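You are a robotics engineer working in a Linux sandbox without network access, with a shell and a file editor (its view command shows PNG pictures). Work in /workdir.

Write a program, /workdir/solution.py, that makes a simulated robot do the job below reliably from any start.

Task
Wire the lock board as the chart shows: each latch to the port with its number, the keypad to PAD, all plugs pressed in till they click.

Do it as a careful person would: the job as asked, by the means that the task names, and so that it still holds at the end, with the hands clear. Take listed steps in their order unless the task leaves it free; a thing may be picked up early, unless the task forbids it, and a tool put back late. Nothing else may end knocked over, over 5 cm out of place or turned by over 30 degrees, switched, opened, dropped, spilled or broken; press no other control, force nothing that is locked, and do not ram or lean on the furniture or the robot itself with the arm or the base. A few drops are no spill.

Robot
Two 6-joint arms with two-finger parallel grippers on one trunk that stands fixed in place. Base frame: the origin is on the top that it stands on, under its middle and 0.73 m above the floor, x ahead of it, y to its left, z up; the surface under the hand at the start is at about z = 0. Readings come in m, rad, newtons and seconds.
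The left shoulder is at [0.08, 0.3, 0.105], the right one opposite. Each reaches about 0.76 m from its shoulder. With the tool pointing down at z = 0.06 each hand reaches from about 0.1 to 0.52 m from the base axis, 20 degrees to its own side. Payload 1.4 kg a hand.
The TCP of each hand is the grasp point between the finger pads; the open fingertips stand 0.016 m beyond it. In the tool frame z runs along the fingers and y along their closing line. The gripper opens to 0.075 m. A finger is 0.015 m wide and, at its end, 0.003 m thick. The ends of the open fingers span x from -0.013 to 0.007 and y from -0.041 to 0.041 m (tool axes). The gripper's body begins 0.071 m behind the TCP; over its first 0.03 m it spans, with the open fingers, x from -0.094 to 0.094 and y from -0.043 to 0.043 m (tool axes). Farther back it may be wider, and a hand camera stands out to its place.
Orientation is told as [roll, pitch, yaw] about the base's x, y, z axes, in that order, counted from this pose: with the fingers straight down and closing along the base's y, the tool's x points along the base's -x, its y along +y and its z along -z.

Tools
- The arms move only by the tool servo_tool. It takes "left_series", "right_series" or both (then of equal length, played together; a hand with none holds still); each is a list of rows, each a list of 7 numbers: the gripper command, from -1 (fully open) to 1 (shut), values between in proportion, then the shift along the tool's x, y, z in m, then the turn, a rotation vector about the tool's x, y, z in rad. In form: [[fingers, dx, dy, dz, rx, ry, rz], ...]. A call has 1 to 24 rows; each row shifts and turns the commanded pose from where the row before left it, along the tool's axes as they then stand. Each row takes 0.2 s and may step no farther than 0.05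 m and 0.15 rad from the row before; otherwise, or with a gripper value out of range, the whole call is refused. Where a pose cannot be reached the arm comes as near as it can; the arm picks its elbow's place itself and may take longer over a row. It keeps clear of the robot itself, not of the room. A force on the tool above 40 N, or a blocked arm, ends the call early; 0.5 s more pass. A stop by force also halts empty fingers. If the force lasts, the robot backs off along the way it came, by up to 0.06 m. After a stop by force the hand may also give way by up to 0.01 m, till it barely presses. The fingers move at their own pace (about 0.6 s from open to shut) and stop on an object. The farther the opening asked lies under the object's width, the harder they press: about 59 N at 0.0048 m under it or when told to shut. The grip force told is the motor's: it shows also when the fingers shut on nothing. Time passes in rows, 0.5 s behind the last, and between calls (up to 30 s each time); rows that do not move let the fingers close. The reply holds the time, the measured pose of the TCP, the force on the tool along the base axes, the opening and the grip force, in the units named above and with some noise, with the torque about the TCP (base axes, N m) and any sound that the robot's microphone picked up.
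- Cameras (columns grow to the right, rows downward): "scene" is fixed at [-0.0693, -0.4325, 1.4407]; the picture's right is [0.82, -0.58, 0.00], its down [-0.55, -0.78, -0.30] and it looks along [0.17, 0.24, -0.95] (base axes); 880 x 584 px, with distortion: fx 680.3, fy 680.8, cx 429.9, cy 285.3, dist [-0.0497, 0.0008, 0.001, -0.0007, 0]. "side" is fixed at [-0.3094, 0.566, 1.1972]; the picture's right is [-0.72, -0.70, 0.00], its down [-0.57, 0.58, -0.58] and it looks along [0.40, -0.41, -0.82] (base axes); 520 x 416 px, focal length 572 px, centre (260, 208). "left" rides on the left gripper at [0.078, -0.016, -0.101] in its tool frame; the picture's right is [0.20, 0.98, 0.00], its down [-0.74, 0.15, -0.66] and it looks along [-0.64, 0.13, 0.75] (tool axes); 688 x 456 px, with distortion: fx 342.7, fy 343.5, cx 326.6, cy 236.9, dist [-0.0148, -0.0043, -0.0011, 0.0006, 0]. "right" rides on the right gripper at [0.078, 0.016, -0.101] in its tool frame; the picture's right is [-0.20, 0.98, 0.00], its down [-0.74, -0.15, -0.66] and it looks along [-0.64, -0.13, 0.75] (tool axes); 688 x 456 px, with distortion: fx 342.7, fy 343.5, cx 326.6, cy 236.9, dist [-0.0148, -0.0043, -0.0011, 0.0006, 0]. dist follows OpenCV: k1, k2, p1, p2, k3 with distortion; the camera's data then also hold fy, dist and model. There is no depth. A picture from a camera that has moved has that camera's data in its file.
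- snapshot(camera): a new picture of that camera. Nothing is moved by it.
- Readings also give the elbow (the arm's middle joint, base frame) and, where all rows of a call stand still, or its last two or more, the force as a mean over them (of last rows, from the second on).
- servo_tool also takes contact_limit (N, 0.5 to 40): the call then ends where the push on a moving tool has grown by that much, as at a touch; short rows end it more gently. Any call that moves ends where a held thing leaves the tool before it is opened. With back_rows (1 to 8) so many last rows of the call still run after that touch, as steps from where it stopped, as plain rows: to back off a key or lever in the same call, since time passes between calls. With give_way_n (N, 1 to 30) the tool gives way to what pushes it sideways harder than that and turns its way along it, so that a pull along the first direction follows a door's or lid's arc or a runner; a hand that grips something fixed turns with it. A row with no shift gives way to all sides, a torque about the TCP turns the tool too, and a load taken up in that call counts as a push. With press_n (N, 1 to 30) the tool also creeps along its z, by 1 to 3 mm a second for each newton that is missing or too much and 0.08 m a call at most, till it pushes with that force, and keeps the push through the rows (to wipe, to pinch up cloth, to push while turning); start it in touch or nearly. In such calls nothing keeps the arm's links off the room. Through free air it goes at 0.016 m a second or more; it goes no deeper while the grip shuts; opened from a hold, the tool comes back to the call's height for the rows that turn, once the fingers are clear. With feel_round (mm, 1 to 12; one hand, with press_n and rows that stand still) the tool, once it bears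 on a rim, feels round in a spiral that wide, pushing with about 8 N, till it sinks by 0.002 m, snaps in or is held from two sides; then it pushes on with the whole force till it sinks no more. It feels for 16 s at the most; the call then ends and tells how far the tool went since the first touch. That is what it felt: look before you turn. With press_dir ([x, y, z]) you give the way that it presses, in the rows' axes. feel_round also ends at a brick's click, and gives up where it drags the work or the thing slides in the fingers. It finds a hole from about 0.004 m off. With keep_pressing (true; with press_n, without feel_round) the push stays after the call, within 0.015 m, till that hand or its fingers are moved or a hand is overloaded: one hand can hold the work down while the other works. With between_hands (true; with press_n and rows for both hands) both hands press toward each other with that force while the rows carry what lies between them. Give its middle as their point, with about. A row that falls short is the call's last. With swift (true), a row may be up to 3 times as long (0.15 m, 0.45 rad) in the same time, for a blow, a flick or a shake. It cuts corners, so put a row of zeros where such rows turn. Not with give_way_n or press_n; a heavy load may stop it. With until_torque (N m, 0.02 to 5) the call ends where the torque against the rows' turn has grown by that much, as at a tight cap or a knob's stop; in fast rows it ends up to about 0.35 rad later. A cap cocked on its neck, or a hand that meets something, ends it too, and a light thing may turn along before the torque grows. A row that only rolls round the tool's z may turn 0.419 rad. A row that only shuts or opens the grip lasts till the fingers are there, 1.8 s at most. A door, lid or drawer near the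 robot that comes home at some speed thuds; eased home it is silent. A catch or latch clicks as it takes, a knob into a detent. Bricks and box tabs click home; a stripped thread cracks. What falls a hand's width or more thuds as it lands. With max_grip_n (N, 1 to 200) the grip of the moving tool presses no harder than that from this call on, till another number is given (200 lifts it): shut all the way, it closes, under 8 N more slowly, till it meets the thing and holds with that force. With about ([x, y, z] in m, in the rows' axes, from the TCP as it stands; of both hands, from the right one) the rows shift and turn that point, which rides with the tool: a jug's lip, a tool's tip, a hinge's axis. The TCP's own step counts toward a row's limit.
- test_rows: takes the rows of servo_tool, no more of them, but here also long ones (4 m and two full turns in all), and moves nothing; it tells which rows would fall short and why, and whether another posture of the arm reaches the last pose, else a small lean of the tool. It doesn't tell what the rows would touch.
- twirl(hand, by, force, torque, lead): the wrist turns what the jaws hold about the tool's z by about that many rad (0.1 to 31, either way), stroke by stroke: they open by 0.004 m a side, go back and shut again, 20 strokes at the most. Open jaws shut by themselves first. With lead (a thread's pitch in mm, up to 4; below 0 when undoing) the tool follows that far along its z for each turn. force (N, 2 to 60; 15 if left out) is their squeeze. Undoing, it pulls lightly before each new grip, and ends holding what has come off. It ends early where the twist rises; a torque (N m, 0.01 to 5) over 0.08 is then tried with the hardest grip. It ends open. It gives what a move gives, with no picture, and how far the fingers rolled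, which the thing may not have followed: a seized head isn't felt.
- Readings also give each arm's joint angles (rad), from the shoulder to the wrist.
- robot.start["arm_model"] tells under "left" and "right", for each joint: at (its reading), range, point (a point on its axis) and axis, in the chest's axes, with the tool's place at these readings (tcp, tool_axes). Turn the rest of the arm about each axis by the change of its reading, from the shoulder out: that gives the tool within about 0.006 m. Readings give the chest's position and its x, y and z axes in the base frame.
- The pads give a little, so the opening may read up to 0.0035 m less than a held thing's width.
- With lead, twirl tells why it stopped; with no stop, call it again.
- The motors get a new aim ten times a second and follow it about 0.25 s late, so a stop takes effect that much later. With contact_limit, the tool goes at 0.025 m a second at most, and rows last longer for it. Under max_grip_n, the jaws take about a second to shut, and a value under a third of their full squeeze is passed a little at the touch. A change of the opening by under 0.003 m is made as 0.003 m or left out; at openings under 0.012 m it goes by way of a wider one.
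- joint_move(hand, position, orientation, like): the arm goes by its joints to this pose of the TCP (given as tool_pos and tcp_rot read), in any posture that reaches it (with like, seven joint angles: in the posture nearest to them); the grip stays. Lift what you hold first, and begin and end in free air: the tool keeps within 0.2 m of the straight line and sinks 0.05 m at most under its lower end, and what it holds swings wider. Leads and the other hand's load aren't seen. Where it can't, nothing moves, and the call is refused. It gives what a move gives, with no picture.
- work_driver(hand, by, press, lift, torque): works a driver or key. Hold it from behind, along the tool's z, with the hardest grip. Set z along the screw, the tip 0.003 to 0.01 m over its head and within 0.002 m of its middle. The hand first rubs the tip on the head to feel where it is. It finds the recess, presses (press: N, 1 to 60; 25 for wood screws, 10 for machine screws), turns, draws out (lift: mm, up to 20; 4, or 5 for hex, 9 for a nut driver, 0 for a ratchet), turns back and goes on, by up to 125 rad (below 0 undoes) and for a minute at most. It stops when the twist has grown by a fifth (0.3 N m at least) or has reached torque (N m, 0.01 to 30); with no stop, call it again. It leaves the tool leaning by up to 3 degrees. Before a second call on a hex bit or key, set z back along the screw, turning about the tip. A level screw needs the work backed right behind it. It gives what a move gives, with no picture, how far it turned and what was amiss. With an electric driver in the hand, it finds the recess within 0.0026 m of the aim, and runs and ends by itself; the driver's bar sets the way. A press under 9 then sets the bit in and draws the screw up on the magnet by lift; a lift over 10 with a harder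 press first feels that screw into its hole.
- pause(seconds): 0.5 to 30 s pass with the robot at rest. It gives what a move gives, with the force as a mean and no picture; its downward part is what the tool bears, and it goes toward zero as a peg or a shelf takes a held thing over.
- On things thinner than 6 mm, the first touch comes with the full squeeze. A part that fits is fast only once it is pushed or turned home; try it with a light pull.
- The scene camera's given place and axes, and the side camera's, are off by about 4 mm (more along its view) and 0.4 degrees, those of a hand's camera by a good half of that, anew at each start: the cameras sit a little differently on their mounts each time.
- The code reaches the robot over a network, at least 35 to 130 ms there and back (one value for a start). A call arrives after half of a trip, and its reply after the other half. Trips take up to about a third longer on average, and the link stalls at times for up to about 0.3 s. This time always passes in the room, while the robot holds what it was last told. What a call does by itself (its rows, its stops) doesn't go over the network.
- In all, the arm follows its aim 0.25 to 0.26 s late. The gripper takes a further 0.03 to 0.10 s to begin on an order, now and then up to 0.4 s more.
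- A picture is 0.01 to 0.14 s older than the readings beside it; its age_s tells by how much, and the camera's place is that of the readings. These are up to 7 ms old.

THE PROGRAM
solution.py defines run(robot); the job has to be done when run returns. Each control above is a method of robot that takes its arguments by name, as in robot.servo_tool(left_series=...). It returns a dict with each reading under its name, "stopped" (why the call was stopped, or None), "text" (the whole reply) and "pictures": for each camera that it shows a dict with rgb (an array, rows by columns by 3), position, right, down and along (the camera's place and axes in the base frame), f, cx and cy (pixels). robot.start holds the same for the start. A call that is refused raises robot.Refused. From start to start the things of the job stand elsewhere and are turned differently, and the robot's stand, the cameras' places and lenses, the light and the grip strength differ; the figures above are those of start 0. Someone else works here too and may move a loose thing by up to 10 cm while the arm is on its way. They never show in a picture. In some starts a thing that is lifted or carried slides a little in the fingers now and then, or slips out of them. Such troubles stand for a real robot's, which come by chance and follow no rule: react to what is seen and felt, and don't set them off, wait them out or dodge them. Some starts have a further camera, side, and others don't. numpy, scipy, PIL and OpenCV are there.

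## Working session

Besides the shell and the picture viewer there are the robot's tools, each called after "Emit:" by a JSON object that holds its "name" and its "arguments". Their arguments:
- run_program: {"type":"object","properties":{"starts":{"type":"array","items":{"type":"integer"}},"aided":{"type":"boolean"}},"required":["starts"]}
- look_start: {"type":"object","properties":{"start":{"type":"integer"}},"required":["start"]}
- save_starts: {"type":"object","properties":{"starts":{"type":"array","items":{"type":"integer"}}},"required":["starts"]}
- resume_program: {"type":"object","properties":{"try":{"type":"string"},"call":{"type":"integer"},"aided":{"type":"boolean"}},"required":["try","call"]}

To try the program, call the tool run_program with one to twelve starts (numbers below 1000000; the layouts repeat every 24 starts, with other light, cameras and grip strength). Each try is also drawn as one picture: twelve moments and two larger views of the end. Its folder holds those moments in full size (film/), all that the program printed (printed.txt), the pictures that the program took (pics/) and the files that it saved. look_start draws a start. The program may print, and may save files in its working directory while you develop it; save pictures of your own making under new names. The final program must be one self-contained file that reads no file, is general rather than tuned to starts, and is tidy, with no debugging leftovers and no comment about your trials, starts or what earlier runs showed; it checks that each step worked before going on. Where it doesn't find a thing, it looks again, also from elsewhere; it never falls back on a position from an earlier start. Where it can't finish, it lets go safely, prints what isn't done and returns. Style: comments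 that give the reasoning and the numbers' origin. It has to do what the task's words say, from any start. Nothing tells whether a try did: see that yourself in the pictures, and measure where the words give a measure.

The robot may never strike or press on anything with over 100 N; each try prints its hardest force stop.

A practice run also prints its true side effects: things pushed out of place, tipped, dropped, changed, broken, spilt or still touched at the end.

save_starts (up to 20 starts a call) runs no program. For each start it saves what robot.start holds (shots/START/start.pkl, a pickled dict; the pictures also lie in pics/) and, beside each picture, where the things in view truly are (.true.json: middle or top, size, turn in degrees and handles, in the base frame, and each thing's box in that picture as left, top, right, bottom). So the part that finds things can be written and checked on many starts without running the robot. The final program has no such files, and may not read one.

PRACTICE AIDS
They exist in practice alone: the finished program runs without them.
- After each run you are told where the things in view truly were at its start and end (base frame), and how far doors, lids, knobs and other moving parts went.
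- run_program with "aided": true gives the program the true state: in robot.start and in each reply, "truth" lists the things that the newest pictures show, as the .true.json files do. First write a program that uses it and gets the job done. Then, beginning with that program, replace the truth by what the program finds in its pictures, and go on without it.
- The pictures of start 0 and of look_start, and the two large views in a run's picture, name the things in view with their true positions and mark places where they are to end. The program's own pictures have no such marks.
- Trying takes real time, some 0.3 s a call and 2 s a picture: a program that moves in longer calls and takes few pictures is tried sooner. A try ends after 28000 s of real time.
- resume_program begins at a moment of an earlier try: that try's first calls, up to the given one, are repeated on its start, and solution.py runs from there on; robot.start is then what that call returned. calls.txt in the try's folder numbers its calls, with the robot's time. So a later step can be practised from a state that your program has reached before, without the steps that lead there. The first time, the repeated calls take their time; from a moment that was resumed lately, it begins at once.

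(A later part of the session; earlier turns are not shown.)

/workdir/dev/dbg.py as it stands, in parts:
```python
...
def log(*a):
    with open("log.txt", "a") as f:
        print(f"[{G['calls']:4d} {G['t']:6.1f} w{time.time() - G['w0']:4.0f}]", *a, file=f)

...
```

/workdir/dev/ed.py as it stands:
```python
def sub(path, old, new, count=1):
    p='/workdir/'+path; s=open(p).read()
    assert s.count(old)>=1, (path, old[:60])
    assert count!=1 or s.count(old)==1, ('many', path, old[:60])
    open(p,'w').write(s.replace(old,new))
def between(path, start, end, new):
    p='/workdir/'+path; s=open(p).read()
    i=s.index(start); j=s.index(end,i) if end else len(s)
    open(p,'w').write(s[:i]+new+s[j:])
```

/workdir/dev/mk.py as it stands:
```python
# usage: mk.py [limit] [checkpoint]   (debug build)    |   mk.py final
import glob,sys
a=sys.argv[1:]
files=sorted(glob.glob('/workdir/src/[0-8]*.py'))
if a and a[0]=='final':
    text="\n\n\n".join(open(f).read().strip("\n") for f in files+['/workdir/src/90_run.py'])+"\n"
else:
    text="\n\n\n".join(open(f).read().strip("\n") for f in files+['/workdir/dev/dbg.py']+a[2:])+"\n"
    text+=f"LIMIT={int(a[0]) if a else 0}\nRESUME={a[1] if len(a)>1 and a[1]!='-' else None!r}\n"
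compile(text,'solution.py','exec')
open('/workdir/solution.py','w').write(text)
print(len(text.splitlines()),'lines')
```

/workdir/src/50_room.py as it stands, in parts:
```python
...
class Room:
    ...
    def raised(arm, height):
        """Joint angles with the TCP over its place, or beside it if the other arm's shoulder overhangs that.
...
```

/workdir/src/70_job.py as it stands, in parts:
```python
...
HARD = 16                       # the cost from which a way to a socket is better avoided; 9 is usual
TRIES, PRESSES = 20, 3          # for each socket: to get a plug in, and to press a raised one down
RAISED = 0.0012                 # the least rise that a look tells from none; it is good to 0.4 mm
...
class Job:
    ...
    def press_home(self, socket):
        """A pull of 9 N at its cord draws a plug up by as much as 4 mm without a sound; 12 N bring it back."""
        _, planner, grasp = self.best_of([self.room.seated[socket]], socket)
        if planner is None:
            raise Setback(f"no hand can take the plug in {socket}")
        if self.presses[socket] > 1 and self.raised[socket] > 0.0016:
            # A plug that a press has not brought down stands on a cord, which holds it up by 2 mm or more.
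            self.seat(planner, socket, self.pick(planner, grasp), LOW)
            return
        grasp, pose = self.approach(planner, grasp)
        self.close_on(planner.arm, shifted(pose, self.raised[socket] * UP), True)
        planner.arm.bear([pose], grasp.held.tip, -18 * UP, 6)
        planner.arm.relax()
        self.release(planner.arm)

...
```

```bash
cd /workdir; cat dev/dbg.py | head -150
```

```text
import pickle, time, traceback, os, functools
np.set_printoptions(precision=1, suppress=True, linewidth=220)
D = np.degrees
G = dict(calls=0, t=0.0, n=0, job=None, w0=time.time(), view=None, truth=None)

def log(*a):
    with open("log.txt", "a") as f:
        print(f"[{G['calls']:4d} {G['t']:6.1f} w{time.time() - G['w0']:4.0f}]", *a, file=f)

class Proxy:
    def __init__(self, robot):
        self._r = robot; self.start = robot.start; self.Refused = robot.Refused
    def __getattr__(self, name):
        def call(**kw):
            r = getattr(self._r, name)(**kw)
            G['calls'] += 1; G['t'] = r.get("time_s", G['t'])
            if r.get("heard") or r.get("stopped"): log("   !!", name, "heard", r.get("heard"), "stopped", r.get("stopped"))
            if "out of reach" in r.get("text", ""): log("   !! short", [l for l in r["text"].splitlines() if "out of reach" in l][0][-130:])
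            if name == "snapshot": G['truth'] = r.get("truth")
            return r
        return call

def loc(p): return G['job'].room.plate.local(p) + [0, 0, 18]
def hs(h): return f"(x{h.place[0]*1000:.1f} y{h.place[1]*1000:.1f} z{h.place[2]*1000:.1f} a{D(h.angle):.0f}{'' if h.across else ' n'})"
def ps(p): return f"{p.kind[0]}{loc(p.place)} hd{D(np.arctan2(p.nose[1], p.nose[0])):.0f} tl{D(np.arccos(-p.nose[2])):.0f} y{abs(p.axes[2,1]):.1f} q{p.quality:.2f}"
def pos(pose): return f"{loc(pose[0])} f{D(facing_of(pose[1])):.0f} t{D(np.arcsin(pose[1][:, 2] @ heading(facing_of(pose[1])))):.0f} r{D(np.arcsin(pose[1][2, 1])):.0f}"
def near_truth(arm, p):
    out = []
    for t in G['truth'] or []:
        if t["name"].endswith("plug"):
            c = np.array(t["centre"]) + arm.error[8:11]
            if norm(c - p) < 0.025: out.append(f"TRUE{loc(c)} hd{t['yaw'] - 90:.0f} tl{t['tilt']}")
    return " ".join(out)

def wrap_method(cls, name, before=None, after=None):
    old = getattr(cls, name)
    @functools.wraps(old)
    def new(self, *a, **k):
        if before: before(self, *a, **k)
        r = old(self, *a, **k)
        if after: after(self, r, *a, **k)
        return r
    setattr(cls, name, new)

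def save_view(arm, view):
    G['n'] += 1; G['view'] = view
    os.makedirs("v", exist_ok=True)
    pickle.dump(dict(png=cv2.imencode(".png", view.rgb)[1], K=view.K, dist=view.dist, R=view.R, t=view.t, hand=arm.hand, mount=arm.mount,
                     opening=arm.opening, truth=G['truth'], error=arm.error.copy(), q=arm.q, command=arm.command, plate=(G['job'].room.plate.origin, G['job'].room.plate.yaw), pose=arm.pose), open(f"v/{G['n']:03d}.pkl", "wb"))

_sp = Arm.sight_plate
def sight(self, view, plate):
    p0 = self.at(GRIP); n = _sp(self, view, plate); save_view(self, view)
    log(f"  v{G['n']} {self.hand} {pos(self.pose)} marks {n} d{(self.at(GRIP) - p0) * 1000}", f"TIP {loc(self.at(G['tip']))}" if G.get('tip') is not None else "")
    return n
Arm.sight_plate = sight

_fh = fit_held
def fit_held(view, guess, *a):
    q, h = _fh(view, guess, *a); arm = G['job'].active
    log(f"    held {hs(h)} q{q:.2f} guess {hs(guess)} span {arm.span*1000:.1f} tip {loc(arm.at(h.tip))} mid {loc(arm.at(h.place))}", near_truth(arm, arm.at(h.place)))
    return q, h

_pi = plugs_in
def plugs_in(*a, **k):
    t = time.process_time(); r = _pi(*a, **k)
    log(f"    plugs ({time.process_time() - t:.1f}s)", "; ".join(ps(p) for p in r)[:400]); return r

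def checkpoint(job, *a):
    job.pending = list(a) if isinstance(a[0], Planner) else None
    if job.pending: a[0].known = {}
    robot = job.robot
    job.robot = None
    for arm in job.arms.values(): arm.robot = None; arm.open_view.rgb = arm.open_view.rgb[:1, :1]; arm.reply = {k: v for k, v in arm.reply.items() if k != "pictures"}
    def plain(o):
        if isinstance(o, (Job, Arm, Room, Plate, Plug, Planner, Held, View)): return ("OBJ", type(o).__name__, id(o), plain(o.__dict__))
        if isinstance(o, dict): return {k: plain(v) for k, v in o.items()}
        if isinstance(o, list): return [plain(v) for v in o]
        return o
    pickle.dump((plain(job), G['calls'], G['n']), open(f"cp{G['calls']:04d}.pkl", "wb"))
    job.robot = robot
    for arm in job.arms.values(): arm.robot = robot
    log("  cp", "source", loc(a[0].source)) if job.pending else log("=== CONNECT", *a)

def restore(path, robot):
    data, G['calls'], G['n'] = pickle.load(open(path, "rb")); made = {}
    def live(o):
        if isinstance(o, tuple) and len(o) == 4 and isinstance(o[0], str) and o[0] == "OBJ":
            if o[2] not in made:
                cls = globals()[o[1]]; made[o[2]] = cls.__new__(cls); made[o[2]].__dict__.update({'ground': 0.0} if cls is Plug else {}, **live(o[3]))
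            return made[o[2]]
        if isinstance(o, dict): return {k: live(v) for k, v in o.items()}
        if isinstance(o, list): return [live(v) for v in o]
        return o
    job = live(data); job.robot = robot
    for arm in job.arms.values(): arm.robot = robot
    return job

wrap_method(Job, "connect", before=checkpoint)
wrap_method(Job, "seat", before=checkpoint)
wrap_method(Job, "prepare", after=lambda s, r: log("plate", s.room.plate.origin * 1000, D(s.room.plate.yaw), "chart", s.room.chart, "spots", len(s.spots), "mounts", [a.mount[1] * 1000 for a in s.arms.values()]))
wrap_method(Job, "best_of", after=lambda s, r, plugs, *a: log(f"  best of {len(plugs)}: {r[0]:.1f}", *((ps(r[2].plug), r[1].arm.hand, pos(r[2].pose(r[2].plug))) if r[1] else ())))
wrap_method(Job, "track", after=lambda s, r, *a: log("    track", ps(r), near_truth(s.active, r.place)))
wrap_method(Job, "turn", before=lambda s, arm, t, h: log(f"  TURN {hs(t.held)} -> {D(t.angle):.0f} at {loc(t.spot)} way {t.way} tilts {D(np.array(t.tilts))}"))
wrap_method(Job, "insert", before=lambda s, arm, socket, held, facing, *a: log(f"  INSERT {socket} {hs(held)} facing {D(facing):.0f}"))
wrap_method(Job, "recover", before=lambda s: log("  RECOVER", traceback.format_exc().strip().splitlines()[-1] if "Setback" in traceback.format_exc().strip().splitlines()[-1] else traceback.format_exc()))
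wrap_method(Planner, "grasp", after=lambda s, r, plug, *a, **k: k.get("near") is not None and log(f"    grasp {r[0]:.1f}", *((pos(r[1].pose(plug)), hs(r[1].held), r[1].opening) if r[1] else ())))
def bear_log(arm, r, poses, point, force, *a):
    log("      bear", force, "aim", loc(poses[-1][0] + poses[-1][1] @ point), "got", loc(arm.at(point)), "F", np.array(arm.reply[arm.hand + "_ft_force"]), "rot", D(rot_vector(arm.pose[1] @ poses[-1][1].T)))
wrap_method(Arm, "bear", after=bear_log)
wrap_method(Arm, "land", before=lambda s, q, d, point: G.update(tip=point), after=lambda s, r, q, d, point: log("      land", loc(s.at(point)), "F", np.array(s.reply[s.hand + "_ft_force"])))
wrap_method(Job, "enter", after=lambda s, r, *a: G.update(tip=None))
wrap_method(Job, "lay_out", before=lambda s, *a: log("  LAYOUT", *a))
wrap_method(Job, "sweep", before=lambda s, *a: log("  SWEEP?"), after=lambda s, r, *a: log("  swept"))
wrap_method(Room, "on_open_ground", after=lambda s, r, *a: log("    way out", pos(r)))
wrap_method(Job, "laying", after=lambda s, r, *a: log("  LAYING", loc(r[0]) if r else None))
wrap_method(Arm, "settle", after=lambda s, r, pose, point, *a: log("      settled off", (s.at(point) - pose[0] - pose[1] @ point) * 1000))
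wrap_method(Job, "follow_cord", after=lambda s, r, *a: log("  END", ps(r) if r else None))
wrap_method(Room, "hanging", after=lambda s, r, arm, place, *a: log("    hang", loc(place), r is not None))
_tc = trace_cord
def trace_cord(*a):
    r = _tc(*a); log("    trace", *[f"{loc(a[3][k].place)} {r[1][k]:.2f};" for k in np.argsort(r[1])[:3]], f"last {loc(r[0][-1])} zmax {r[0][:, 2].max() * 1000:.0f}"); return r
_cg = Job.check_grip
def check_grip(arm):
    if not 0.0132 < arm.span < 0.0166: log("    bad grip", arm.opening, arm.span)
    _cg(arm)
Job.check_grip = staticmethod(check_grip)
wrap_method(Job, "gauged", after=lambda s, r, arm, held: log("    GAUGED", hs(r), "tip", loc(arm.at(r.tip))))
_route = Room.route
def route(self, arm, goal, height):
    j, g = _route(self, arm, goal, height)
    if g < 0.008: log(f"    route gap {g*1000:.0f}")
    return j, g
Room.route = route

_fp = search_plate
def search_plate(*a):
    r = _fp(*a); log(f"  plate score {r[0]:.2f}", r[1].origin * 1000, D(r[1].yaw)); return r
_ro = rise_of
def rise_of(view, plug):
    r = _ro(view, plug)
    tr = [t["centre"][2] for t in G['truth'] or [] if t["name"].endswith("plug") and norm(np.array(t["centre"]) + G['job'].active.error[8:11] - plug.place) < 0.02]
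    name = [k for k, v in G['job'].room.seated.items() if v is plug][0]
    if r: log(f"    rise {name}: {r[0] * 1000:.2f} w{r[1]:.1f}", tr)
    return r
wrap_method(Job, "inspect", before=lambda s: checkpoint(s, "inspect"), after=lambda s, r: log("  RAISED", {k: round(v * 1000, 1) for k, v in s.raised.items()}))
wrap_method(Job, "press_home", before=lambda s, socket: checkpoint(s, "press", socket))

class Enough(BaseException): pass
SETBACKS = 22
```

```bash
cd /workdir; cat > dev/med.py <<'EOF'
import glob,re,numpy as np
for f in sorted(glob.glob('/workdir/runs/05[3-6]_start*/log.txt')):
    S={}
    for l in open(f):
        if 'CONNECT inspect' in l: S={}
        m=re.search(r'rise ([a-zA-Z 0-9]+): (-?[\d.]+) w([\d.]+)',l)
        if m: S.setdefault(m[1],[]).append((float(m[2]),float(m[3])))
        if 'RAISED' in l:
            for k,v in S.items():
                r,w=np.array([(0,.45)]+v).T
                mean=r@w/w.sum()
                o=np.argsort(r); med=r[o][np.searchsorted(np.cumsum(w[o]),w.sum()/2)]
                if mean>1.2 or med>1.2: print(f.split('/')[3],l[:14],k,f'mean {mean:.2f} med {med:.2f}', 'DIFF' if (mean>1.2)!=(med>1.2) else '', v)
EOF
python3 dev/med.py | cut -c1-220
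```

```text
056_start133 [ 688 1155.7 w port 5 mean 2.80 med 2.78  [(3.51, 1.9), (2.78, 5.5)]
056_start133 [ 709 1180.4 w keypad mean 1.12 med 1.88 DIFF [(-0.31, 3.4), (1.88, 7.0)]
056_start133 [ 709 1180.4 w port 5 mean 2.11 med 2.71  [(2.94, 3.1), (-0.52, 1.4), (2.71, 3.4)]
056_start133 [ 805 1306.8 w keypad mean 1.48 med 1.29  [(1.82, 6.0), (1.29, 7.1)]
056_start133 [ 805 1306.8 w port 3 mean 0.64 med 1.22 DIFF [(-0.85, 2.8), (-0.35, 4.7), (1.22, 15.7)]
056_start133 [ 805 1306.8 w port 5 mean 2.31 med 1.41  [(1.41, 4.1), (3.88, 3.0)]
056_start133 [ 854 1369.5 w port 4 mean 1.02 med 1.21 DIFF [(0.88, 4.4), (1.21, 5.6)]
056_start133 [ 854 1369.5 w port 5 mean 1.14 med 1.42 DIFF [(0.63, 1.5), (1.42, 4.5)]
056_start135 [ 573  950.9 w keypad mean 1.78 med 1.60  [(1.6, 2.7), (2.78, 4.6), (0.51, 2.6)]
056_start135 [ 914 1552.4 w keypad mean 2.76 med 2.63  [(2.16, 5.9), (2.63, 6.0), (2.73, 2.7), (3.62, 6.6)]
056_start135 [1060 1819.0 w keypad mean 1.89 med 1.88  [(1.88, 2.4), (3.2, 3.9), (1.03, 2.3), (0.48, 1.6)]
056_start135 [1060 1819.0 w latch 5 mean 1.19 med 1.41 DIFF [(1.76, 8.2), (1.41, 14.1), (1.24, 10.4), (0.73, 7.7), (-1.01, 1.9)]
056_start135 [1154 1972.6 w keypad mean 2.70 med 2.89  [(2.89, 6.5)]
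056_start135 [1154 1972.6 w port 1 mean 1.26 med 1.55  [(1.97, 5.0), (1.55, 2.5), (0.71, 6.7)]
056_start135 [1154 1972.6 w latch 1 mean 1.39 med 1.55  [(1.24, 7.2), (1.55, 10.3)]
056_start135 [1205 2036.7 w keypad mean 0.97 med 1.63 DIFF [(0.19, 2.5), (1.63, 3.6)]
056_start136 [1132 1884.6 w latch 3 mean 1.51 med 1.48  [(1.48, 7.4), (1.67, 5.6)]
056_start136 [1132 1884.6 w latch 5 mean 1.94 med 3.21  [(0.66, 2.8), (3.21, 3.5)]
056_start136 [1166 1925.0 w latch 5 mean 2.93 med 3.02  [(3.02, 14.0)]
056_start136 [1184 1951.8 w keypad mean 1.58 med 1.44  [(1.23, 4.6), (2.27, 4.0), (1.44, 3.4)]
056_start136 [1184 1951.8 w latch 5 mean 2.09 med 2.17  [(2.17, 12.3)]
056_start137 [ 655 1133.5 w port 4 mean 1.21 med 0.89 DIFF [(0.89, 4.6), (1.8, 3.4)]
056_start137 [ 677 1156.3 w port 4 mean 1.42 med 1.75  [(1.95, 2.2), (0.98, 3.8), (1.75, 3.4)]
056_start137 [ 701 1186.4 w keypad mean 2.02 med -0.16 DIFF [(4.54, 5.7), (-0.16, 6.2)]
056_start137 [ 725 1218.7 w keypad mean 1.22 med 1.45  [(1.07, 1.9), (1.45, 3.6)]
056_start137 [ 725 1218.7 w port 3 mean 2.05 med 3.20  [(-0.2, 3.2), (3.2, 7.1)]
056_start137 [ 768 1282.3 w port 3 mean 2.97 med 3.52  [(3.52, 7.5), (2.31, 4.2)]
056_start137 [ 819 1352.1 w port 3 mean 2.41 med 3.53  [(3.53, 6.6), (0.39, 3.1)]
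056_start137 [ 858 1400.7 w port 4 mean 1.45 med 1.26  [(0.6, 4.9), (0.91, 2.2), (1.26, 14.6), (3.1, 5.4)]
056_start137 [ 881 1429.3 w keypad mean 1.67 med 0.58 DIFF [(4.52, 2.9), (0.26, 1.9), (0.58, 4.4)]
056_start138 [ 677 1171.7 w port 4 mean 1.50 med 0.24 DIFF [(-0.43, 1.1), (0.24, 2.8), (3.42, 3.3)]
056_start139 [ 918 1571.3 w keypad mean 1.59 med 1.70  [(1.7, 6.5)]
056_start139 [ 918 1571.3 w port 2 mean 3.59 med 3.19  [(4.5, 4.8), (3.19, 6.8)]
056_start139 [ 918 1571.3 w port 6 mean 1.23 med 0.60 DIFF [(0.26, 3.9), (0.6, 10.0), (2.11, 12.2)]
056_start139 [ 975 1636.4 w port 2 mean 2.65 med 2.80  [(2.8, 3.1), (1.9, 2.3), (3.26, 4.0)]
056_start139 [1265 2014.6 w port 2 mean 2.34 med 2.31  [(2.87, 2.4), (2.31, 5.9)]
056_start139 [1462 2302.8 w port 2 mean 1.56 med 2.64  [(2.64, 4.1), (-0.05, 2.3)]
056_start141 [ 943 1583.8 w latch 1 mean 1.51 med 1.59  [(1.32, 5.9), (1.69, 5.5), (1.59, 11.4)]
056_start142 [ 751 1227.0 w port 2 mean 1.37 med 2.72  [(-0.14, 4.7), (2.72, 5.7)]
056_start142 [ 751 1227.0 w port 6 mean 1.16 med 1.43 DIFF [(1.43, 5.0), (0.83, 2.5)]
056_start142 [ 773 1253.7 w port 6 mean 1.53 med 2.10  [(2.1, 4.7), (0.8, 2.7)]
056_start142 [ 794 1278.4 w port 6 mean 2.48 med 2.25  [(3.27, 4.8), (1.65, 1.9), (2.25, 4.8)]
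```

```bash
cd /workdir; grep -n "INSERT\|heard\|RECOVER\|CONNECT\|LAYOUT" runs/056_start137/log.txt | sed -n 60,130p | cut -c1-170
```

```text
1136:[ 819 1352.1 w2514] === CONNECT press port 3
1144:[ 830 1365.4 w2539]    !! servo_tool heard pop stopped None
1153:[ 835 1369.0 w2550]   INSERT port 3 (x-3.5 y0.2 z6.0 a18 n) facing 150
1169:[ 846 1383.1 w2587]    !! servo_tool heard snap stopped None
1171:[ 850 1387.6 w2594] === CONNECT inspect
1217:[ 858 1400.7 w2606] === CONNECT press port 4
1226:[ 873 1419.1 w2635] === CONNECT inspect
1275:[ 881 1429.3 w2646] === CONNECT press keypad
1283:[ 892 1447.3 w2673]    !! servo_tool heard pop stopped None
1289:[ 894 1448.3 w2677]   INSERT keypad (x-0.1 y0.6 z16.7 a22 n) facing 180
1329:[ 930 1493.3 w2776]   RECOVER <run_path>.Setback: the plug does not click into keypad
1330:[ 937 1500.8 w2790] === CONNECT blue keypad PAD
1350:[ 950 1523.0 w2812]   LAYOUT PAD
1373:[ 962 1548.6 w2848]    !! servo_tool heard pop stopped None
1379:[ 967 1558.5 w2868]   INSERT keypad (x-2.4 y0.1 z10.4 a19) facing 90
1404:[ 987 1585.1 w2931]    !! servo_tool heard snap stopped None
1406:[ 991 1589.5 w2936] === CONNECT blue PAD keypad
1436:[1016 1622.2 w3003]   RECOVER <run_path>.Setback: the plug can't be pushed in as it is held
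1437:[1023 1631.2 w3018] === CONNECT blue PAD keypad
1445:[1027 1638.2 w3026]   LAYOUT keypad
1468:[1040 1669.6 w3059]    !! servo_tool heard pop stopped None
1474:[1045 1680.1 w3078]   INSERT keypad (x0.1 y0.0 z10.6 a15) facing 90
1486:[1053 1693.3 w3105]    !! servo_tool heard snap stopped None
1488:[1057 1697.8 w3109] === CONNECT blue PAD keypad
1490:[1057 1697.8 w3109]   LAYOUT keypad
1513:[1069 1726.1 w3148]    !! servo_tool heard pop stopped None
1519:[1075 1739.3 w3170]   INSERT keypad (x-1.2 y0.0 z11.4 a17) facing 90
1587:[1137 1823.5 w3336]   RECOVER <run_path>.Setback: the plug does not click into keypad
1589:[1144 1834.0 w3349] === CONNECT blue keypad PAD
1617:[1159 1870.0 w3404]   INSERT keypad (x-2.2 y0.0 z7.7 a16) facing 90
1699:[1234 1973.7 w3587]   RECOVER <run_path>.Setback: the plug does not click into keypad
1700:[1241 1982.6 w3596] === CONNECT blue keypad PAD
1712:[1250 1996.1 w3609]   RECOVER <run_path>.Setback: the plug is no longer where it was
1713:[1253 2000.5 w3611] === CONNECT blue keypad PAD
1728:[1266 2026.5 w3632]   RECOVER <run_path>.Setback: the plug is no longer where it was
1729:[1269 2030.5 w3636] === CONNECT blue keypad PAD
1780:[1309 2108.3 w3719]   INSERT keypad (x-5.0 y0.0 z17.8 a40 n) facing 180
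1816:[1340 2152.4 w3798]    !! servo_tool heard snap stopped None
1818:[1345 2157.7 w3805] === CONNECT blue PAD keypad
1827:[1351 2177.2 w3818]   RECOVER <run_path>.Setback: the left arm was stopped: out of reach
1828:[1354 2180.3 w3819] === CONNECT blue PAD keypad
1838:[1362 2205.6 w3834]   RECOVER <run_path>.Setback: the left arm was stopped: out of reach
1839:[1365 2208.7 w3835] === CONNECT blue PAD keypad
1849:[1373 2234.8 w3850]   RECOVER <run_path>.Setback: the left arm was stopped: out of reach
1850:[1376 2237.9 w3852] === CONNECT blue PAD keypad
1852:[1376 2237.9 w3852]   LAYOUT keypad
1875:[1387 2261.9 w3881]    !! servo_tool heard pop stopped None
1881:[1392 2271.8 w3898]   INSERT keypad (x-1.0 y-0.1 z9.2 a18) facing 90
1893:[1400 2283.8 w3919]    !! servo_tool heard snap stopped None
1895:[1404 2288.4 w3924] === CONNECT blue PAD keypad
1928:[1435 2331.2 w3984]   INSERT PAD (x-4.6 y0.1 z19.7 a24) facing 90
1937:[1442 2341.1 w4002]    !! servo_tool heard snap stopped None
1939:[1446 2345.5 w4007] === CONNECT inspect
```

```bash
cd /workdir; sed -n 1275,1329p runs/056_start137/log.txt | cut -c1-170; sed -n 1818,1850p runs/056_start137/log.txt | cut -c1-220
```

```text
[ 881 1429.3 w2646] === CONNECT press keypad
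[ 881 1429.3 w2647]   best of 1: 2.4 b[-165.  -97.   31.] hd0 tl0 y0.0 q1.00 left [-168.7  -97.    39.9] f180 t-15 r0
[ 883 1432.3 w2649]   v243 left [-183.3  -94.6   92.4] f-180 t-15 r1 marks 19 d[0.2 0.4 0.1] 
[ 883 1432.3 w2649]     track b[-165.  -97.   31.] hd0 tl0 y0.0 q1.00 
[ 883 1432.3 w2649]     grasp 2.2 [-168.7  -97.    39.9] f180 t-15 r0 (x-1.3 y0.0 z9.5 a15 n) 0.032
[ 885 1434.3 w2652]   v244 left [-172.8  -98.    55.5] f180 t-15 r0 marks 17 d[ 0.4 -0.6  0.8] 
[ 885 1434.3 w2652]     track b[-165.  -97.   31.] hd0 tl0 y0.0 q1.00 
[ 886 1435.7 w2653]       settled off [-0.7  0.1 -1. ]
[ 892 1447.3 w2673]    !! servo_tool heard pop stopped None
[ 892 1447.3 w2673]       bear [ 0.  0. 10.] aim [-165.  -97.   18.] got [-158.5 -101.4   31.2] F [ 3.1  0.2 -0.9] rot [-1.4 -2.2  0.2]
[ 892 1447.3 w2673]     way out [-140.  -30.    6.] f180 t-15 r0
[ 894 1448.3 w2676]   v245 left [-162.8 -100.3   89.6] f-180 t-18 r-2 marks 17 d[-0.2 -0.4 -0.8] 
[ 894 1448.3 w2677]     held (x-0.1 y0.6 z16.7 a22 n) q0.77 guess (x-1.3 y0.0 z9.5 a15 n) span 14.0 tip [-159.7 -101.    48.8] mid [-157.7 -100.2   73.7] 
[ 894 1448.3 w2677]   cp source [-165.  -97.   31.]
[ 894 1448.3 w2677]   INSERT keypad (x-0.1 y0.6 z16.7 a22 n) facing 180
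[ 896 1449.7 w2681]   v246 left [-157.   -97.1   89.3] f-180 t-22 r-0 marks 17 d[-0.2  0.9 -0. ] 
[ 896 1449.7 w2681]     held (x-0.2 y0.6 z17.0 a23 n) q0.72 guess (x-0.1 y0.6 z16.7 a22 n) span 14.0 tip [-150.5  -96.6   48.7] mid [-150.3  -96.5   73.7] 
[ 896 1449.7 w2681]   SWEEP?
[ 897 1449.7 w2683]   v247 left [-157.   -97.1   89.3] f-180 t-22 r-0 marks 17 d[-0.  0.  0.] 
[ 897 1449.7 w2683]   swept
[ 898 1453.3 w2689]       land [-152.5  -97.3   17.5] F [-2.4  0.7  8.9]
[ 899 1453.3 w2690]   v248 left [-159.5  -98.4   58.2] f180 t-23 r0 marks 15 d[-0.3 -0.5  0.1] TIP [-152.7  -97.8   17.6]
[ 899 1453.3 w2690]     held (x-0.5 y0.6 z17.4 a22 n) q0.76 guess (x-0.2 y0.6 z17.0 a23 n) span 14.0 tip [-152.   -97.8   17.3] mid [-152.3  -97.8   42.3] 
[ 899 1453.3 w2690]     GAUGED (x-0.2 y0.5 z16.5 a22 n) tip [-152.6  -97.9   18. ]
[ 900 1456.6 w2696]       land [-164.9  -97.1   13.5] F [-2.8  0.6  3.6]
[ 901 1456.6 w2697]   v249 left [-171.3  -97.4   53.7] f180 t-22 r0 marks 14 d[-0.3  0.2 -0. ] TIP [-165.2  -96.9   13.5]
[ 902 1458.7 w2701]       bear [ -0.  -0. -18.] aim [-165.  -97.    6.] got [-167.7  -95.1    7.2] F [-0.3  0.9 23.8] rot [ 0.5  0.7 -0.3]
[ 903 1460.5 w2705]       bear [ -0.  -0. -26.] aim [-165.  -97.    6.] got [-168.1  -94.8    6.2] F [-0.7 -0.2 27.3] rot [ 0.5  0.3 -0.3]
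[ 908 1464.5 w2714]   v250 left [-186.6  -97.8   90.7] f-180 t-23 r-0 marks 17 d[-0.1  0.7 -0.1] 
[ 908 1464.5 w2715]     held (x0.1 y0.4 z16.8 a19 n) q0.76 guess (x-0.2 y0.6 z17.0 a23 n) span 14.0 tip [-178.3  -97.4   50.2] mid [-180.2  -97.4   75.1] 
[ 908 1464.5 w2715]   SWEEP?
[ 909 1464.5 w2716]   v251 left [-186.5  -97.8   90.8] f-180 t-23 r0 marks 16 d[0.1 0.  0.1] 
[ 909 1464.5 w2716]   swept
[ 910 1468.1 w2722]       land [-180.8  -97.2   17.1] F [-0.9 -1.3 10.6]
[ 911 1468.1 w2723]   v252 left [-186.1  -98.2   58.4] f180 t-18 r0 marks 14 d[-0.3 -0.6  0.3] TIP [-181.   -97.8   17.4]
[ 911 1468.1 w2724]     held (x0.3 y0.5 z16.4 a20 n) q0.73 guess (x0.1 y0.4 z16.8 a19 n) span 14.0 tip [-181.8  -97.7   17.8] mid [-181.2  -97.7   42.8] 
[ 911 1468.1 w2724]     GAUGED (x0.4 y0.5 z16.1 a20 n) tip [-181.9  -97.7   18. ]
[ 912 1471.3 w2729]       land [-164.9  -96.9   14.2] F [-1.1 -0.7  3.6]
[ 913 1471.3 w2730]   v253 left [-169.9  -97.2   54.5] f-180 t-20 r0 marks 15 d[ 0.   0.2 -0. ] TIP [-164.8  -96.6   14.2]
[ 914 1473.3 w2735]       bear [ -0.  -0. -18.] aim [-165.  -97.    6.] got [-167.1  -95.3    6.8] F [-0.7 -1.1 22.2] rot [ 0.7  0.5 -0.3]
[ 915 1475.1 w2738]       bear [ -0.  -0. -26.] aim [-165.  -97.    6.] got [-168.   -94.1    5.6] F [ 0.7  0.8 24.4] rot [ 0.4  0.1 -0.3]
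[ 920 1479.3 w2746]   v254 left [-157.4 -100.3   89.9] f180 t-18 r0 marks 17 d[-0.4 -0.4 -0. ] 
[ 920 1479.3 w2747]     held (x0.7 y0.3 z16.1 a16 n) q0.79 guess (x0.1 y0.4 z16.8 a19 n) span 14.0 tip [-152.1 -100.    49.4] mid [-153.1 -100.    74.4] 
[ 920 1479.3 w2747]   SWEEP?
[ 921 1479.3 w2748]   v255 left [-157.4 -100.3   89.9] f180 t-18 r0 marks 0 d[0. 0. 0.] 
[ 921 1479.3 w2748]   swept
[ 922 1482.8 w2754]       land [-153.2  -97.5   17.6] F [-2.  -0.9 10.4]
[ 923 1482.8 w2755]   v256 left [-156.6  -97.6   58.2] f180 t-16 r-0 marks 17 d[ 0.2  0.1 -0.1] TIP [-153.   -97.3   17.5]
[ 923 1482.8 w2755]     held (x0.3 y0.4 z16.6 a18 n) q0.73 guess (x0.7 y0.3 z16.1 a16 n) span 14.0 tip [-153.6  -97.2   17.1] mid [-152.4  -97.2   42.1] 
[ 923 1482.8 w2755]     GAUGED (x0.7 y0.3 z15.6 a18 n) tip [-154.3  -97.3   18. ]
[ 924 1486.0 w2761]       land [-164.6  -96.8   15. ] F [-0.2 -1.6  5.5]
[ 925 1486.0 w2762]   v257 left [-168.9  -97.1   55. ] f-180 t-18 r0 marks 14 d[-0.2  0.1 -0.1] TIP [-164.8  -96.7   14.9]
[ 926 1488.1 w2767]       bear [ -0.  -0. -18.] aim [-165.  -97.    6.] got [-166.4  -96.4    6.4] F [-0.1  0.7 22. ] rot [ 0.7  0.3 -0.2]
[ 927 1489.9 w2770]       bear [ -0.  -0. -26.] aim [-165.  -97.    6.] got [-167.8  -94.5    4.7] F [ 1.1 -0.1 24.3] rot [ 0.4  0.2 -0.1]
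[ 930 1493.3 w2776]   RECOVER <run_path>.Setback: the plug does not click into keypad
[1345 2157.7 w3805] === CONNECT blue PAD keypad
[1347 2162.1 w3808]   v396 left [-176.1  -94.8  154.8] f-90 t30 r-1 marks 15 d[-0.5  0.6 -0.9] 
[1347 2162.1 w3808]     plugs (0.2s) b[-231.  -166.8    8.2] hd-3 tl90 y0.0 q0.65; b[-163.   -94.5   45.2] hd-95 tl16 y0.3 q0.50
[1349 2167.6 w3812]   v397 left [-210.  -103.7  150.9] f121 t-14 r-1 marks 16 d[ 0.2  0.  -0.5] 
[1349 2167.6 w3812]     plugs (0.3s) b[-231.4 -167.4    6.3] hd-3 tl90 y0.0 q0.67
[1349 2167.6 w3813]     trace [-231.4 -167.4    6.3] 40.41; last [-29.4 -11.5 174.9] zmax 182
[1349 2167.6 w3813]   END b[-231.4 -167.4    6.3] hd-3 tl90 y0.0 q0.67
[1349 2167.6 w3815]   best of 1: 12.8 b[-231.4 -167.4    6.3] hd-3 tl90 y0.0 q0.67 left [-238.6 -167.    14.1] f-3 t35 r0
[1350 2176.4 w3818]    !! short ut of reach, approached as far as the arm can: row 24 (row 24: the arm would meet the robot's body; short by 0.006 m and 0.07 rad)
[1351 2177.2 w3818]   RECOVER <run_path>.Setback: the left arm was stopped: out of reach
[1354 2180.3 w3819] === CONNECT blue PAD keypad
[1356 2184.5 w3822]   v398 left [-213.4  -99.8  151.2] f120 t-13 r-0 marks 16 d[-0.5 -0.3 -0.4] 
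[1356 2184.5 w3822]     plugs (0.1s) b[-231.5 -167.4    6.4] hd-3 tl90 y0.0 q0.67
[1358 2190.4 w3825]   v399 left [-176.   -94.4  151. ] f-89 t30 r0 marks 14 d[-0.5  1.2 -0.9] 
[1358 2190.4 w3825]     plugs (0.3s) b[-231.1 -166.8    8.3] hd-3 tl90 y0.0 q0.67; b[-162.9  -93.4   44.5] hd82 tl25 y0.4 q0.65
[1358 2190.4 w3826]     trace [-231.1 -166.8    8.3] 21.97; last [-13.5 -16.3 170.8] zmax 182
[1358 2190.4 w3826]   END b[-231.1 -166.8    8.3] hd-3 tl90 y0.0 q0.67
[1358 2190.4 w3828]   best of 1: 17.0 b[-231.1 -166.8    8.3] hd-3 tl90 y0.0 q0.67 left [-238.2 -166.5   16.1] f-3 t35 r-0
[1358 2190.4 w3828]     route gap -18
[1361 2204.8 w3834]    !! short out of reach, approached as far as the arm can: row 3 (row 3: the arm would meet the robot's body; short by 0.003 m and 0.017 rad)
[1362 2205.6 w3834]   RECOVER <run_path>.Setback: the left arm was stopped: out of reach
[1365 2208.7 w3835] === CONNECT blue PAD keypad
[1367 2213.1 w3838]   v400 left [-214.8 -100.8  151.1] f120 t-13 r-0 marks 16 d[-0.2 -0.2 -0.3] 
[1367 2213.1 w3838]     plugs (0.3s) b[-231.4 -167.6    6.2] hd-3 tl90 y0.0 q0.66
[1369 2219.1 w3841]   v401 left [-175.4  -93.4  151.7] f-90 t30 r-1 marks 15 d[-0.8  0.9 -0.9] 
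[1369 2219.1 w3841]     plugs (0.2s) b[-163.1  -93.5   44.5] hd83 tl25 y0.4 q0.64; b[-230.1 -165.9   13.5] hd-6 tl77 y0.9 q0.62
[1369 2219.1 w3842]     trace [-231.4 -167.6    6.2] 24.44; last [-21.1 -24.  174.5] zmax 183
[1369 2219.1 w3842]   END b[-231.4 -167.6    6.2] hd-3 tl90 y0.0 q0.66
[1369 2219.1 w3844]   best of 1: 21.5 b[-231.4 -167.6    6.2] hd-3 tl90 y0.0 q0.66 left [-238.5 -167.2   14. ] f-3 t35 r1
[1369 2219.1 w3844]     route gap -20
[1372 2234.1 w3850]    !! short out of reach, approached as far as the arm can: row 5 (row 5: the arm would meet the robot's body; short by 0.015 m and 0.122 rad)
[1373 2234.8 w3850]   RECOVER <run_path>.Setback: the left arm was stopped: out of reach
[1376 2237.9 w3852] === CONNECT blue PAD keypad
```

```bash
cd /workdir; cat > dev/e.py <<'EOF'
from ed import sub
sub('src/70_job.py', "TRIES, PRESSES = 20, 3 ", "TRIES, PRESSES = 20, 4 ")
sub('src/70_job.py', """        if self.presses[socket] > 1 and self.raised[socket] > 0.0016:
            # A plug that a press has not brought down stands on a cord, which holds it up by 2 mm or more.
""", """        if planner.kind == "red" and self.presses[socket] > 1 and self.raised[socket] > 0.0016:
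            # A plug that a press has not brought down stands on a cord, which holds it up by 2 mm or more.
            # The blue lead is wired first, before any cord lies over its sockets.
""")
EOF
cd dev && python3 e.py && cd .. && python3 dev/mk.py final && python3 dev/lint.py; cat src/20_plate.py
```

```text
2319 lines
# ---------------------------------------------------------------------------
# Pictures
# ---------------------------------------------------------------------------

class View:
    """A picture with its lens and the camera's pose (columns of R: right, down, along)."""

    def __init__(self, picture):
        self.rgb = np.ascontiguousarray(picture["rgb"])
        self.f = picture["f"]
        self.K = np.array([[self.f, 0, picture["cx"]], [0, picture.get("fy", self.f), picture["cy"]], [0, 0, 1.0]])
        self.dist = np.array(picture.get("dist", np.zeros(5)), float)
        u, _, vt = np.linalg.svd(np.array([picture[k] for k in ("right", "down", "along")]).T)
        self.R, self.t = u @ vt, np.array(picture["position"], float)
        self.free = np.ones(self.rgb.shape[:2], np.float32)     # 0 where the hand hides the room
        self.cues = {}

    def seen_from(self, pose):
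        view = copy.copy(self)
        view.R, view.t = pose
        return view

    def project(self, points, pose=None):
        R, t = pose or (self.R, self.t)
        Q = (np.asarray(points, float) - t) @ R
        z = np.maximum(Q[..., 2], 1e-3)
        x, y = np.clip(Q[..., 0] / z, -1.6, 1.6), np.clip(Q[..., 1] / z, -1.6, 1.6)
        k1, k2, p1, p2, k3 = self.dist
        r = x * x + y * y
        g = 1 + r * (k1 + r * (k2 + r * k3))
        uv = np.stack([self.K[0, 0] * (x * g + 2 * p1 * x * y + p2 * (r + 2 * x * x)) + self.K[0, 2],
                       self.K[1, 1] * (y * g + p1 * (r + 2 * y * y) + 2 * p2 * x * y) + self.K[1, 2]], -1)
        uv[Q[..., 2] < 1e-3] = -1e3
        return uv

    def rays(self, pixels):
        flat = cv2.undistortPoints(np.array(pixels, float).reshape(-1, 1, 2), self.K, self.dist).reshape(-1, 2)
        return np.c_[flat, np.ones(len(flat))] @ self.R.T

    def sample(self, image, points):
        return cv2.remap(image, self.project(points).astype(np.float32), None, cv2.INTER_LINEAR)

    def free_at(self, pixels):
        return map_coordinates(self.free, [pixels[:, 1], pixels[:, 0]], order=0) > 0.5

    def shows(self, points):
        return self.free_at(self.project(np.reshape(points, (-1, 3))))

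    def balanced(self):
        """The picture without its colour cast: bench and plate, which fill most of it, are grey."""
        if "grey" not in self.cues:
            image = cv2.GaussianBlur(self.rgb.astype(np.float32), (0, 0), 0.6)
            some = image[::6, ::6].reshape(-1, 3)
            lit = some[(some.mean(1) > 45) & (some.max(1) < 250)]
            tints, cast = lit / lit.mean(1, keepdims=True), np.ones(3, np.float32)
            # A cast may set red and blue 0.4 apart; the board's green and the plugs lie beyond 0.6.
            for within in (0.6, 0.25, 0.15):
                grey = tints[np.ptp(tints / cast, axis=1) < within]
                cast = np.median(grey, 0) if len(grey) > 50 else cast
            self.cues["grey"] = image / cast
        return self.cues["grey"]

    def colour(self, kind):
        """+1 on red or blue, -1 off it, 0 where the hand hides the room."""
        if kind not in self.cues:
            share = colour_share(cv2.GaussianBlur(self.balanced(), (0, 0), 0.6), kind)
            self.cues[kind] = np.clip((share - 0.25) / 0.1, -1, 1)
        return np.where(self.free > 0, self.cues[kind], np.maximum(self.cues[kind], 0))


def colour_share(rgb, kind):
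    """How red or blue a colour is, whatever the light; the last terms cancel yellow and teal."""
    r, g, b = np.moveaxis(rgb, -1, 0)
    if kind == "red":
        return (r - g - np.maximum(g - b - 4, 0)) / (r + 7)
    return 1.6 * (b - g - 0.5 * np.maximum(2 * g - r - b, 0)) / (b + 7)


def hull(pixels):
    return cv2.convexHull(pixels.astype(np.float32), clockwise=False)[:, 0].astype(float)


def outside(polygon, pixels):
    """Distance of pixels outside a convex polygon; negative within."""
    edge = np.roll(polygon, -1, 0) - polygon
    normal = np.c_[edge[:, 1], -edge[:, 0]] / (np.linalg.norm(edge, axis=1)[:, None] + 1e-9)
    return (pixels @ normal.T - (polygon * normal).sum(1)).max(1)


def along_outline(polygon, spacing, corner):
    """Points along a convex polygon, `corner` pixels clear of its corners, with outward normals."""
    rows = [np.zeros((0, 4))]
    for a, b in zip(polygon, np.roll(polygon, -1, 0)):
        length = norm(b - a)
        d = (b - a) / max(length, 1e-9)
        rows += [np.r_[a + s * d, d[1], -d[0]][None] for s in np.arange(corner, min(length, 400) - corner, spacing)]
    rows = np.vstack(rows)
    return rows[:, :2], rows[:, 2:]


def profiles(image, points, normals, steps, order=1):
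    at = points[:, None] + normals[:, None] * steps[:, None]
    return map_coordinates(image, [at[..., 1], at[..., 0]], order=order)


def masked_match(image, mask, template, noise):
    """Normalised correlation over the unmasked pixels; 0 where most of the pattern is hidden."""
    def corr(a, b):
        return cv2.matchTemplate(a, b, cv2.TM_CCORR)

    T, I, ones = template - template.mean(), (image - image.mean()) * mask, np.ones_like(template)
    n, sum_i, sum_t = corr(mask, ones) + 1e-3, corr(I, ones), corr(mask, T)
    var_i = np.maximum(corr(I * I, ones) - sum_i ** 2 / n, 0)
    var_t = np.maximum(corr(mask, T * T) - sum_t ** 2 / n, 0)
    score = (corr(I, T) - sum_i * sum_t / n) / np.sqrt((var_i + n * noise ** 2) * var_t + 1e-3)
    return np.where(var_t > 0.55 * (T * T).sum(), score, 0)


def peak(score):
    """Row and column of the maximum to a fraction of a pixel, and its height (0 on the rim)."""
    i, j = np.unravel_index(score.argmax(), score.shape)
    if not (0 < i < score.shape[0] - 1 and 0 < j < score.shape[1] - 1):
        return i, j, 0.0

    def vertex(a, b, c):
        return 0.5 * (a - c) / min(a - 2 * b + c, -1e-9)

    return i + vertex(*score[i - 1:i + 2, j]), j + vertex(*score[i, j - 1:j + 2]), score[i, j]


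# ---------------------------------------------------------------------------
# The lock board
# ---------------------------------------------------------------------------
# Sizes in mm, measured on the part by photogrammetry. The origin lies midway between ports 2
# and 5, x toward the chart, y to the left. Board, latches and keypad end in one plane, TOP.

TOP = 0.018
PORT = {n: (42 - 42 * ((n - 1) % 3), 28 if n <= 3 else -28) for n in range(1, 7)}
LATCH = {n: (62 - 80 * ((n - 1) // 2), 150 if n % 2 else -150) for n in range(1, 7)}
PAD, KEYPAD = (-82, 0), (-165, -97)
SOCKETS = {"keypad": KEYPAD, "PAD": PAD, **{f"latch {n}": LATCH[n] for n in LATCH},
           **{f"port {n}": PORT[n] for n in PORT}}
# The blue lead may lie on the red ones, so it goes first. Leads 5 and 2 have the least cord to
# spare, so they go early, with little in their way to catch on. Their cords pass over ports 3 and
# 2, and 5 and 4: each of these is filled before that cord is there, or while it still arches high.
WIRING = [("blue", "keypad", "PAD")] + [("red", f"latch {n}", f"port {n}") for n in (3, 5, 2, 4, 6, 1)]
OTHER_END = {a: b for _, *ends in WIRING for a, b in (ends, ends[::-1])}
# Boxes as centre x, y and half sizes.
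PLATE_BOX = (-48, 0, 155, 225)
BOARD_BOX = (-9, 0, 95, 70)
KEYPAD_BOX = (-164.5, -135, 26.5, 55)
LATCH_BOX = {n: (x, 167 * np.sign(y), 26, 35) for n, (x, y) in LATCH.items()}
# The print's letters as strokes (right, down) in hundredths of their height.
STROKES = {
    "1": [[-23, -27, 5, -41, 3, 41], [-23, 44, 28, 44]],
    "2": [[-24, -28, -14, -40, 3, -42, 18, -37, 24, -21, 17, -6, -16, 24, -28, 41, 26, 41]],
    "3": [[-24, -30, -12, -40, 3, -42, 19, -35, 23, -21, 9, -1, -3, -1, 10, -1, 25, 18, 20, 35, 1, 42,
           -16, 39, -26, 28]],
    "4": [[17, 45, 15, -44, -33, 22, 31, 25]],
    "5": [[22, -42, -21, -41, -23, -2, 3, -9, 20, -3, 27, 18, 19, 36, 3, 42, -13, 40, -25, 30]],
    "6": [[21, -33, 10, -41, -6, -41, -19, -31, -26, -5, -21, 27, -11, 39, 4, 42, 19, 35, 26, 18, 20, 0,
           7, -7, -17, -2, -22, 12]],
    "7": [[-23, -40, 24, -39, -1, 8, -9, 37]],
    "8": [[-5, -2, -14, -5, -22, -23, -16, -36, 0, -40, 15, -36, 23, -25, 12, -3, -15, 0, -25, 21, -18, 36,
           0, 41, 18, 36, 25, 20, 18, 6, 9, -3]],
    "9": [[-20, 32, -10, 38, 4, 39, 18, 30, 24, 9, 20, -26, 12, -37, -2, -40, -18, -35, -24, -17, -19, 0,
           -7, 7, 15, 3, 23, -12]],
    "0": [[-5, -39, -18, -31, -24, -1, -18, 33, 1, 41, 18, 32, 24, 2, 19, -30, 6, -39, -5, -39]],
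    "P": [[-30, 40, -31, -41, 11, -40, 25, -33, 30, -19, 25, -1, 9, 6, -30, 7]],
    "A": [[-36, 41, 1, -46, 36, 42], [-24, 18, 24, 17]],
    "D": [[-32, 39, -33, -40, 6, -39, 27, -26, 33, 1, 25, 28, 6, 39, -35, 39]],
}
MAP_X, MAP_Y, MAP_STEP = 130.0, 250.0, 0.4      # the drawing's upper left corner and pixel size
PLATE_MATCH = 0.24                              # the drawing's correlation with other things stays under this


def draw_plate():
    """The plate seen from above, and its landmarks as boxes that each hold a distinct pattern."""
    fine = MAP_STEP / 3
    image = np.full((round(360 / fine), round(500 / fine), 3), 125, np.uint8)
    marks = []

    def pixel(x, y):
        return round((MAP_Y - y) / fine) + 1, round((MAP_X - x) / fine) + 1

    def box(x, y, a, b, colour):
        cv2.rectangle(image, pixel(x + a, y + b), pixel(x - a, y - b), colour, -1)

    def disc(x, y, radius, colour):
        cv2.circle(image, pixel(x, y), round(radius / fine), colour, -1)

    def letter(name, x, y, height):
        for s in STROKES[name]:
            line = [pixel(x - v * height / 100, y - u * height / 100) for u, v in zip(s[::2], s[1::2])]
            cv2.polylines(image, [np.array(line)], False, (225,) * 3, round(0.186 * height / fine))

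    black = (38,) * 3
    box(*PLATE_BOX, (195,) * 3)
    box(*BOARD_BOX, (40, 115, 58))
    box(*KEYPAD_BOX, (45,) * 3)
    box(71.7, 0, 9.5, 19.6, black)                          # the chip
    for s in (1, -1):
        box(73, 49 * s, 6, 6.9, (200, 175, 115))            # gold pads
        marks += [(73, 49 * s, 10, 11), (71.7, 12 * s, 12.5, 12)]
    for n in range(1, 7):
        raised = {1: 0.5, 4: 0.75}.get(n, 0.0)              # these two stand a little high
        x, y = PORT[n]
        disc(x, y, 3.9, (140,) * 3)
        disc(x, y, 3.1, black)
        letter(str(n), x + raised, 54 * np.sign(y) + 0.27, 20)
        marks += [(x, y, 7, 7), (x, 54 * np.sign(y), 13, 11)]
        x, y = LATCH[n]
        box(*LATCH_BOX[n], (175,) * 3)
        disc(x, y, 3.1, black)
        box(x, 184 * np.sign(y), 14.7, 11.7, (40, 95, 108))
        letter(str(n), x + raised, 184 * np.sign(y) + 0.2, 24.6)
        marks += [(x, y, 7, 7), (x, 184 * np.sign(y), 17.5, 14.5)]
    for x, y in (PAD, KEYPAD):
        box(x, y, 7.2, 5.3, (150,) * 3)
        box(x, y, 6.4, 4.5, black)
        marks.append((x, y, 10.5, 8.5))
    for name, y in zip("PAD", (-25.2, -34.6, -46.6)):
        letter(name, -82, y, 11.5)
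    marks.append((-82, -36, 9, 19))
    for n, name in enumerate("1234567890"):
        x, y = -153.2 - 21.8 * (n // 5), -120.8 - 14.48 * (n % 5)
        box(x, y - 0.3, 8.4, 6.1, (75,) * 3)
        letter(name, x, y, 9.4 if n < 6 else 10)
        marks.append((x, y, 9.5, 7))
    return cv2.resize(image, None, fx=1 / 3, fy=1 / 3, interpolation=cv2.INTER_AREA), marks


PLATE_MAP, MARKS = draw_plate()
MARK_MAP = cv2.GaussianBlur(PLATE_MAP[..., 1].astype(np.float32), (0, 0), 1.0)


class Plate:
    """Where the plate stands in the base frame."""

    def __init__(self, x, y, yaw):
        self.origin, self.yaw, self.R = np.array([x, y, TOP]), yaw, rot_z(yaw)

    def point(self, x, y, z=0.0):
        return self.origin + np.stack(np.broadcast_arrays(x, y, z), -1) @ self.R.T / 1000

    def local(self, points):
        return (points - self.origin) @ self.R * 1000

    def marks_in(self, view, reach):
        """The landmarks found within `reach` mm of where they are expected: points and pixels."""
        grey = view.rgb[..., 1].astype(np.float32)
        leads = np.maximum(view.colour("red"), view.colour("blue")) > 0.2
        free = view.free * (1 - cv2.dilate(leads.astype(np.float32), np.ones((5, 5))))
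        points, pixels = [], []
        for x, y, a, b in MARKS:
            if not view.shows(self.point(x, y))[0]:
                continue
            i, j, a, b, n = (round(v / MAP_STEP) for v in (MAP_X - x, MAP_Y - y, a, b, reach))
            rows, cols = np.mgrid[i - a - n:i + a + n + 1, j - b - n:j + b + n + 1]
            grid = self.point(MAP_X - rows * MAP_STEP, MAP_Y - cols * MAP_STEP)
            mask = (view.sample(free, grid) > 0.99).astype(np.float32)
            di, dj, score = peak(masked_match(view.sample(grey, grid), mask,
                                              MARK_MAP[i - a:i + a + 1, j - b:j + b + 1], 4.0))
            if score > 0.7:
                points.append(self.point(x, y))
                pixels.append(view.project(self.point(x - (di - n) * MAP_STEP, y - (dj - n) * MAP_STEP)))
        return np.reshape(points, (-1, 3)), np.reshape(pixels, (-1, 2))


def plate_pattern(rgb):
    """Greenness and lightness against the surroundings; both bear shade and exposure."""
    level = np.log(rgb.astype(np.float32) + 12)
    pattern = np.dstack([1.5 * np.maximum(level[..., 1] - level[..., 0] - 0.1, 0), level.mean(2)])
    return pattern - cv2.GaussianBlur(pattern, (0, 0), 6)


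def search_plate(view, centre=(0.4, 0.05), reach=(0.15, 0.35), yaw=0.0):
    """Score and Plate for the best match within `reach` (x, y) of `centre` and 12 degrees of `yaw`."""
    step = 2.0
    small = cv2.resize(PLATE_MAP, None, fx=MAP_STEP / step, fy=MAP_STEP / step, interpolation=cv2.INTER_AREA)
    template, image = plate_pattern(small), cv2.GaussianBlur(view.balanced(), (0, 0), 0.8)
    n, m = (round(r * 1000 / step) for r in reach)
    rows, cols = np.mgrid[-n:small.shape[0] + n, -m:small.shape[1] + m]
    edge, matches = (step - MAP_STEP) / 2, []
    for turn in yaw + np.radians(np.arange(-12, 13, 2)):
        guess = Plate(centre[0], centre[1], turn)
        grid = guess.point(MAP_X - edge - rows * step, MAP_Y - edge - cols * step)
        seen = cv2.erode((view.sample(view.free, grid) > 0.99).astype(np.float32), np.ones((5, 5)))
        pattern = plate_pattern(view.sample(image, grid)) * seen[..., None]
        i, j, score = peak(cv2.matchTemplate(pattern, template, cv2.TM_CCORR_NORMED))
        matches.append((score, Plate(*guess.point((n - i) * step, (m - j) * step)[:2], turn)))
    return max(matches, key=first)
```

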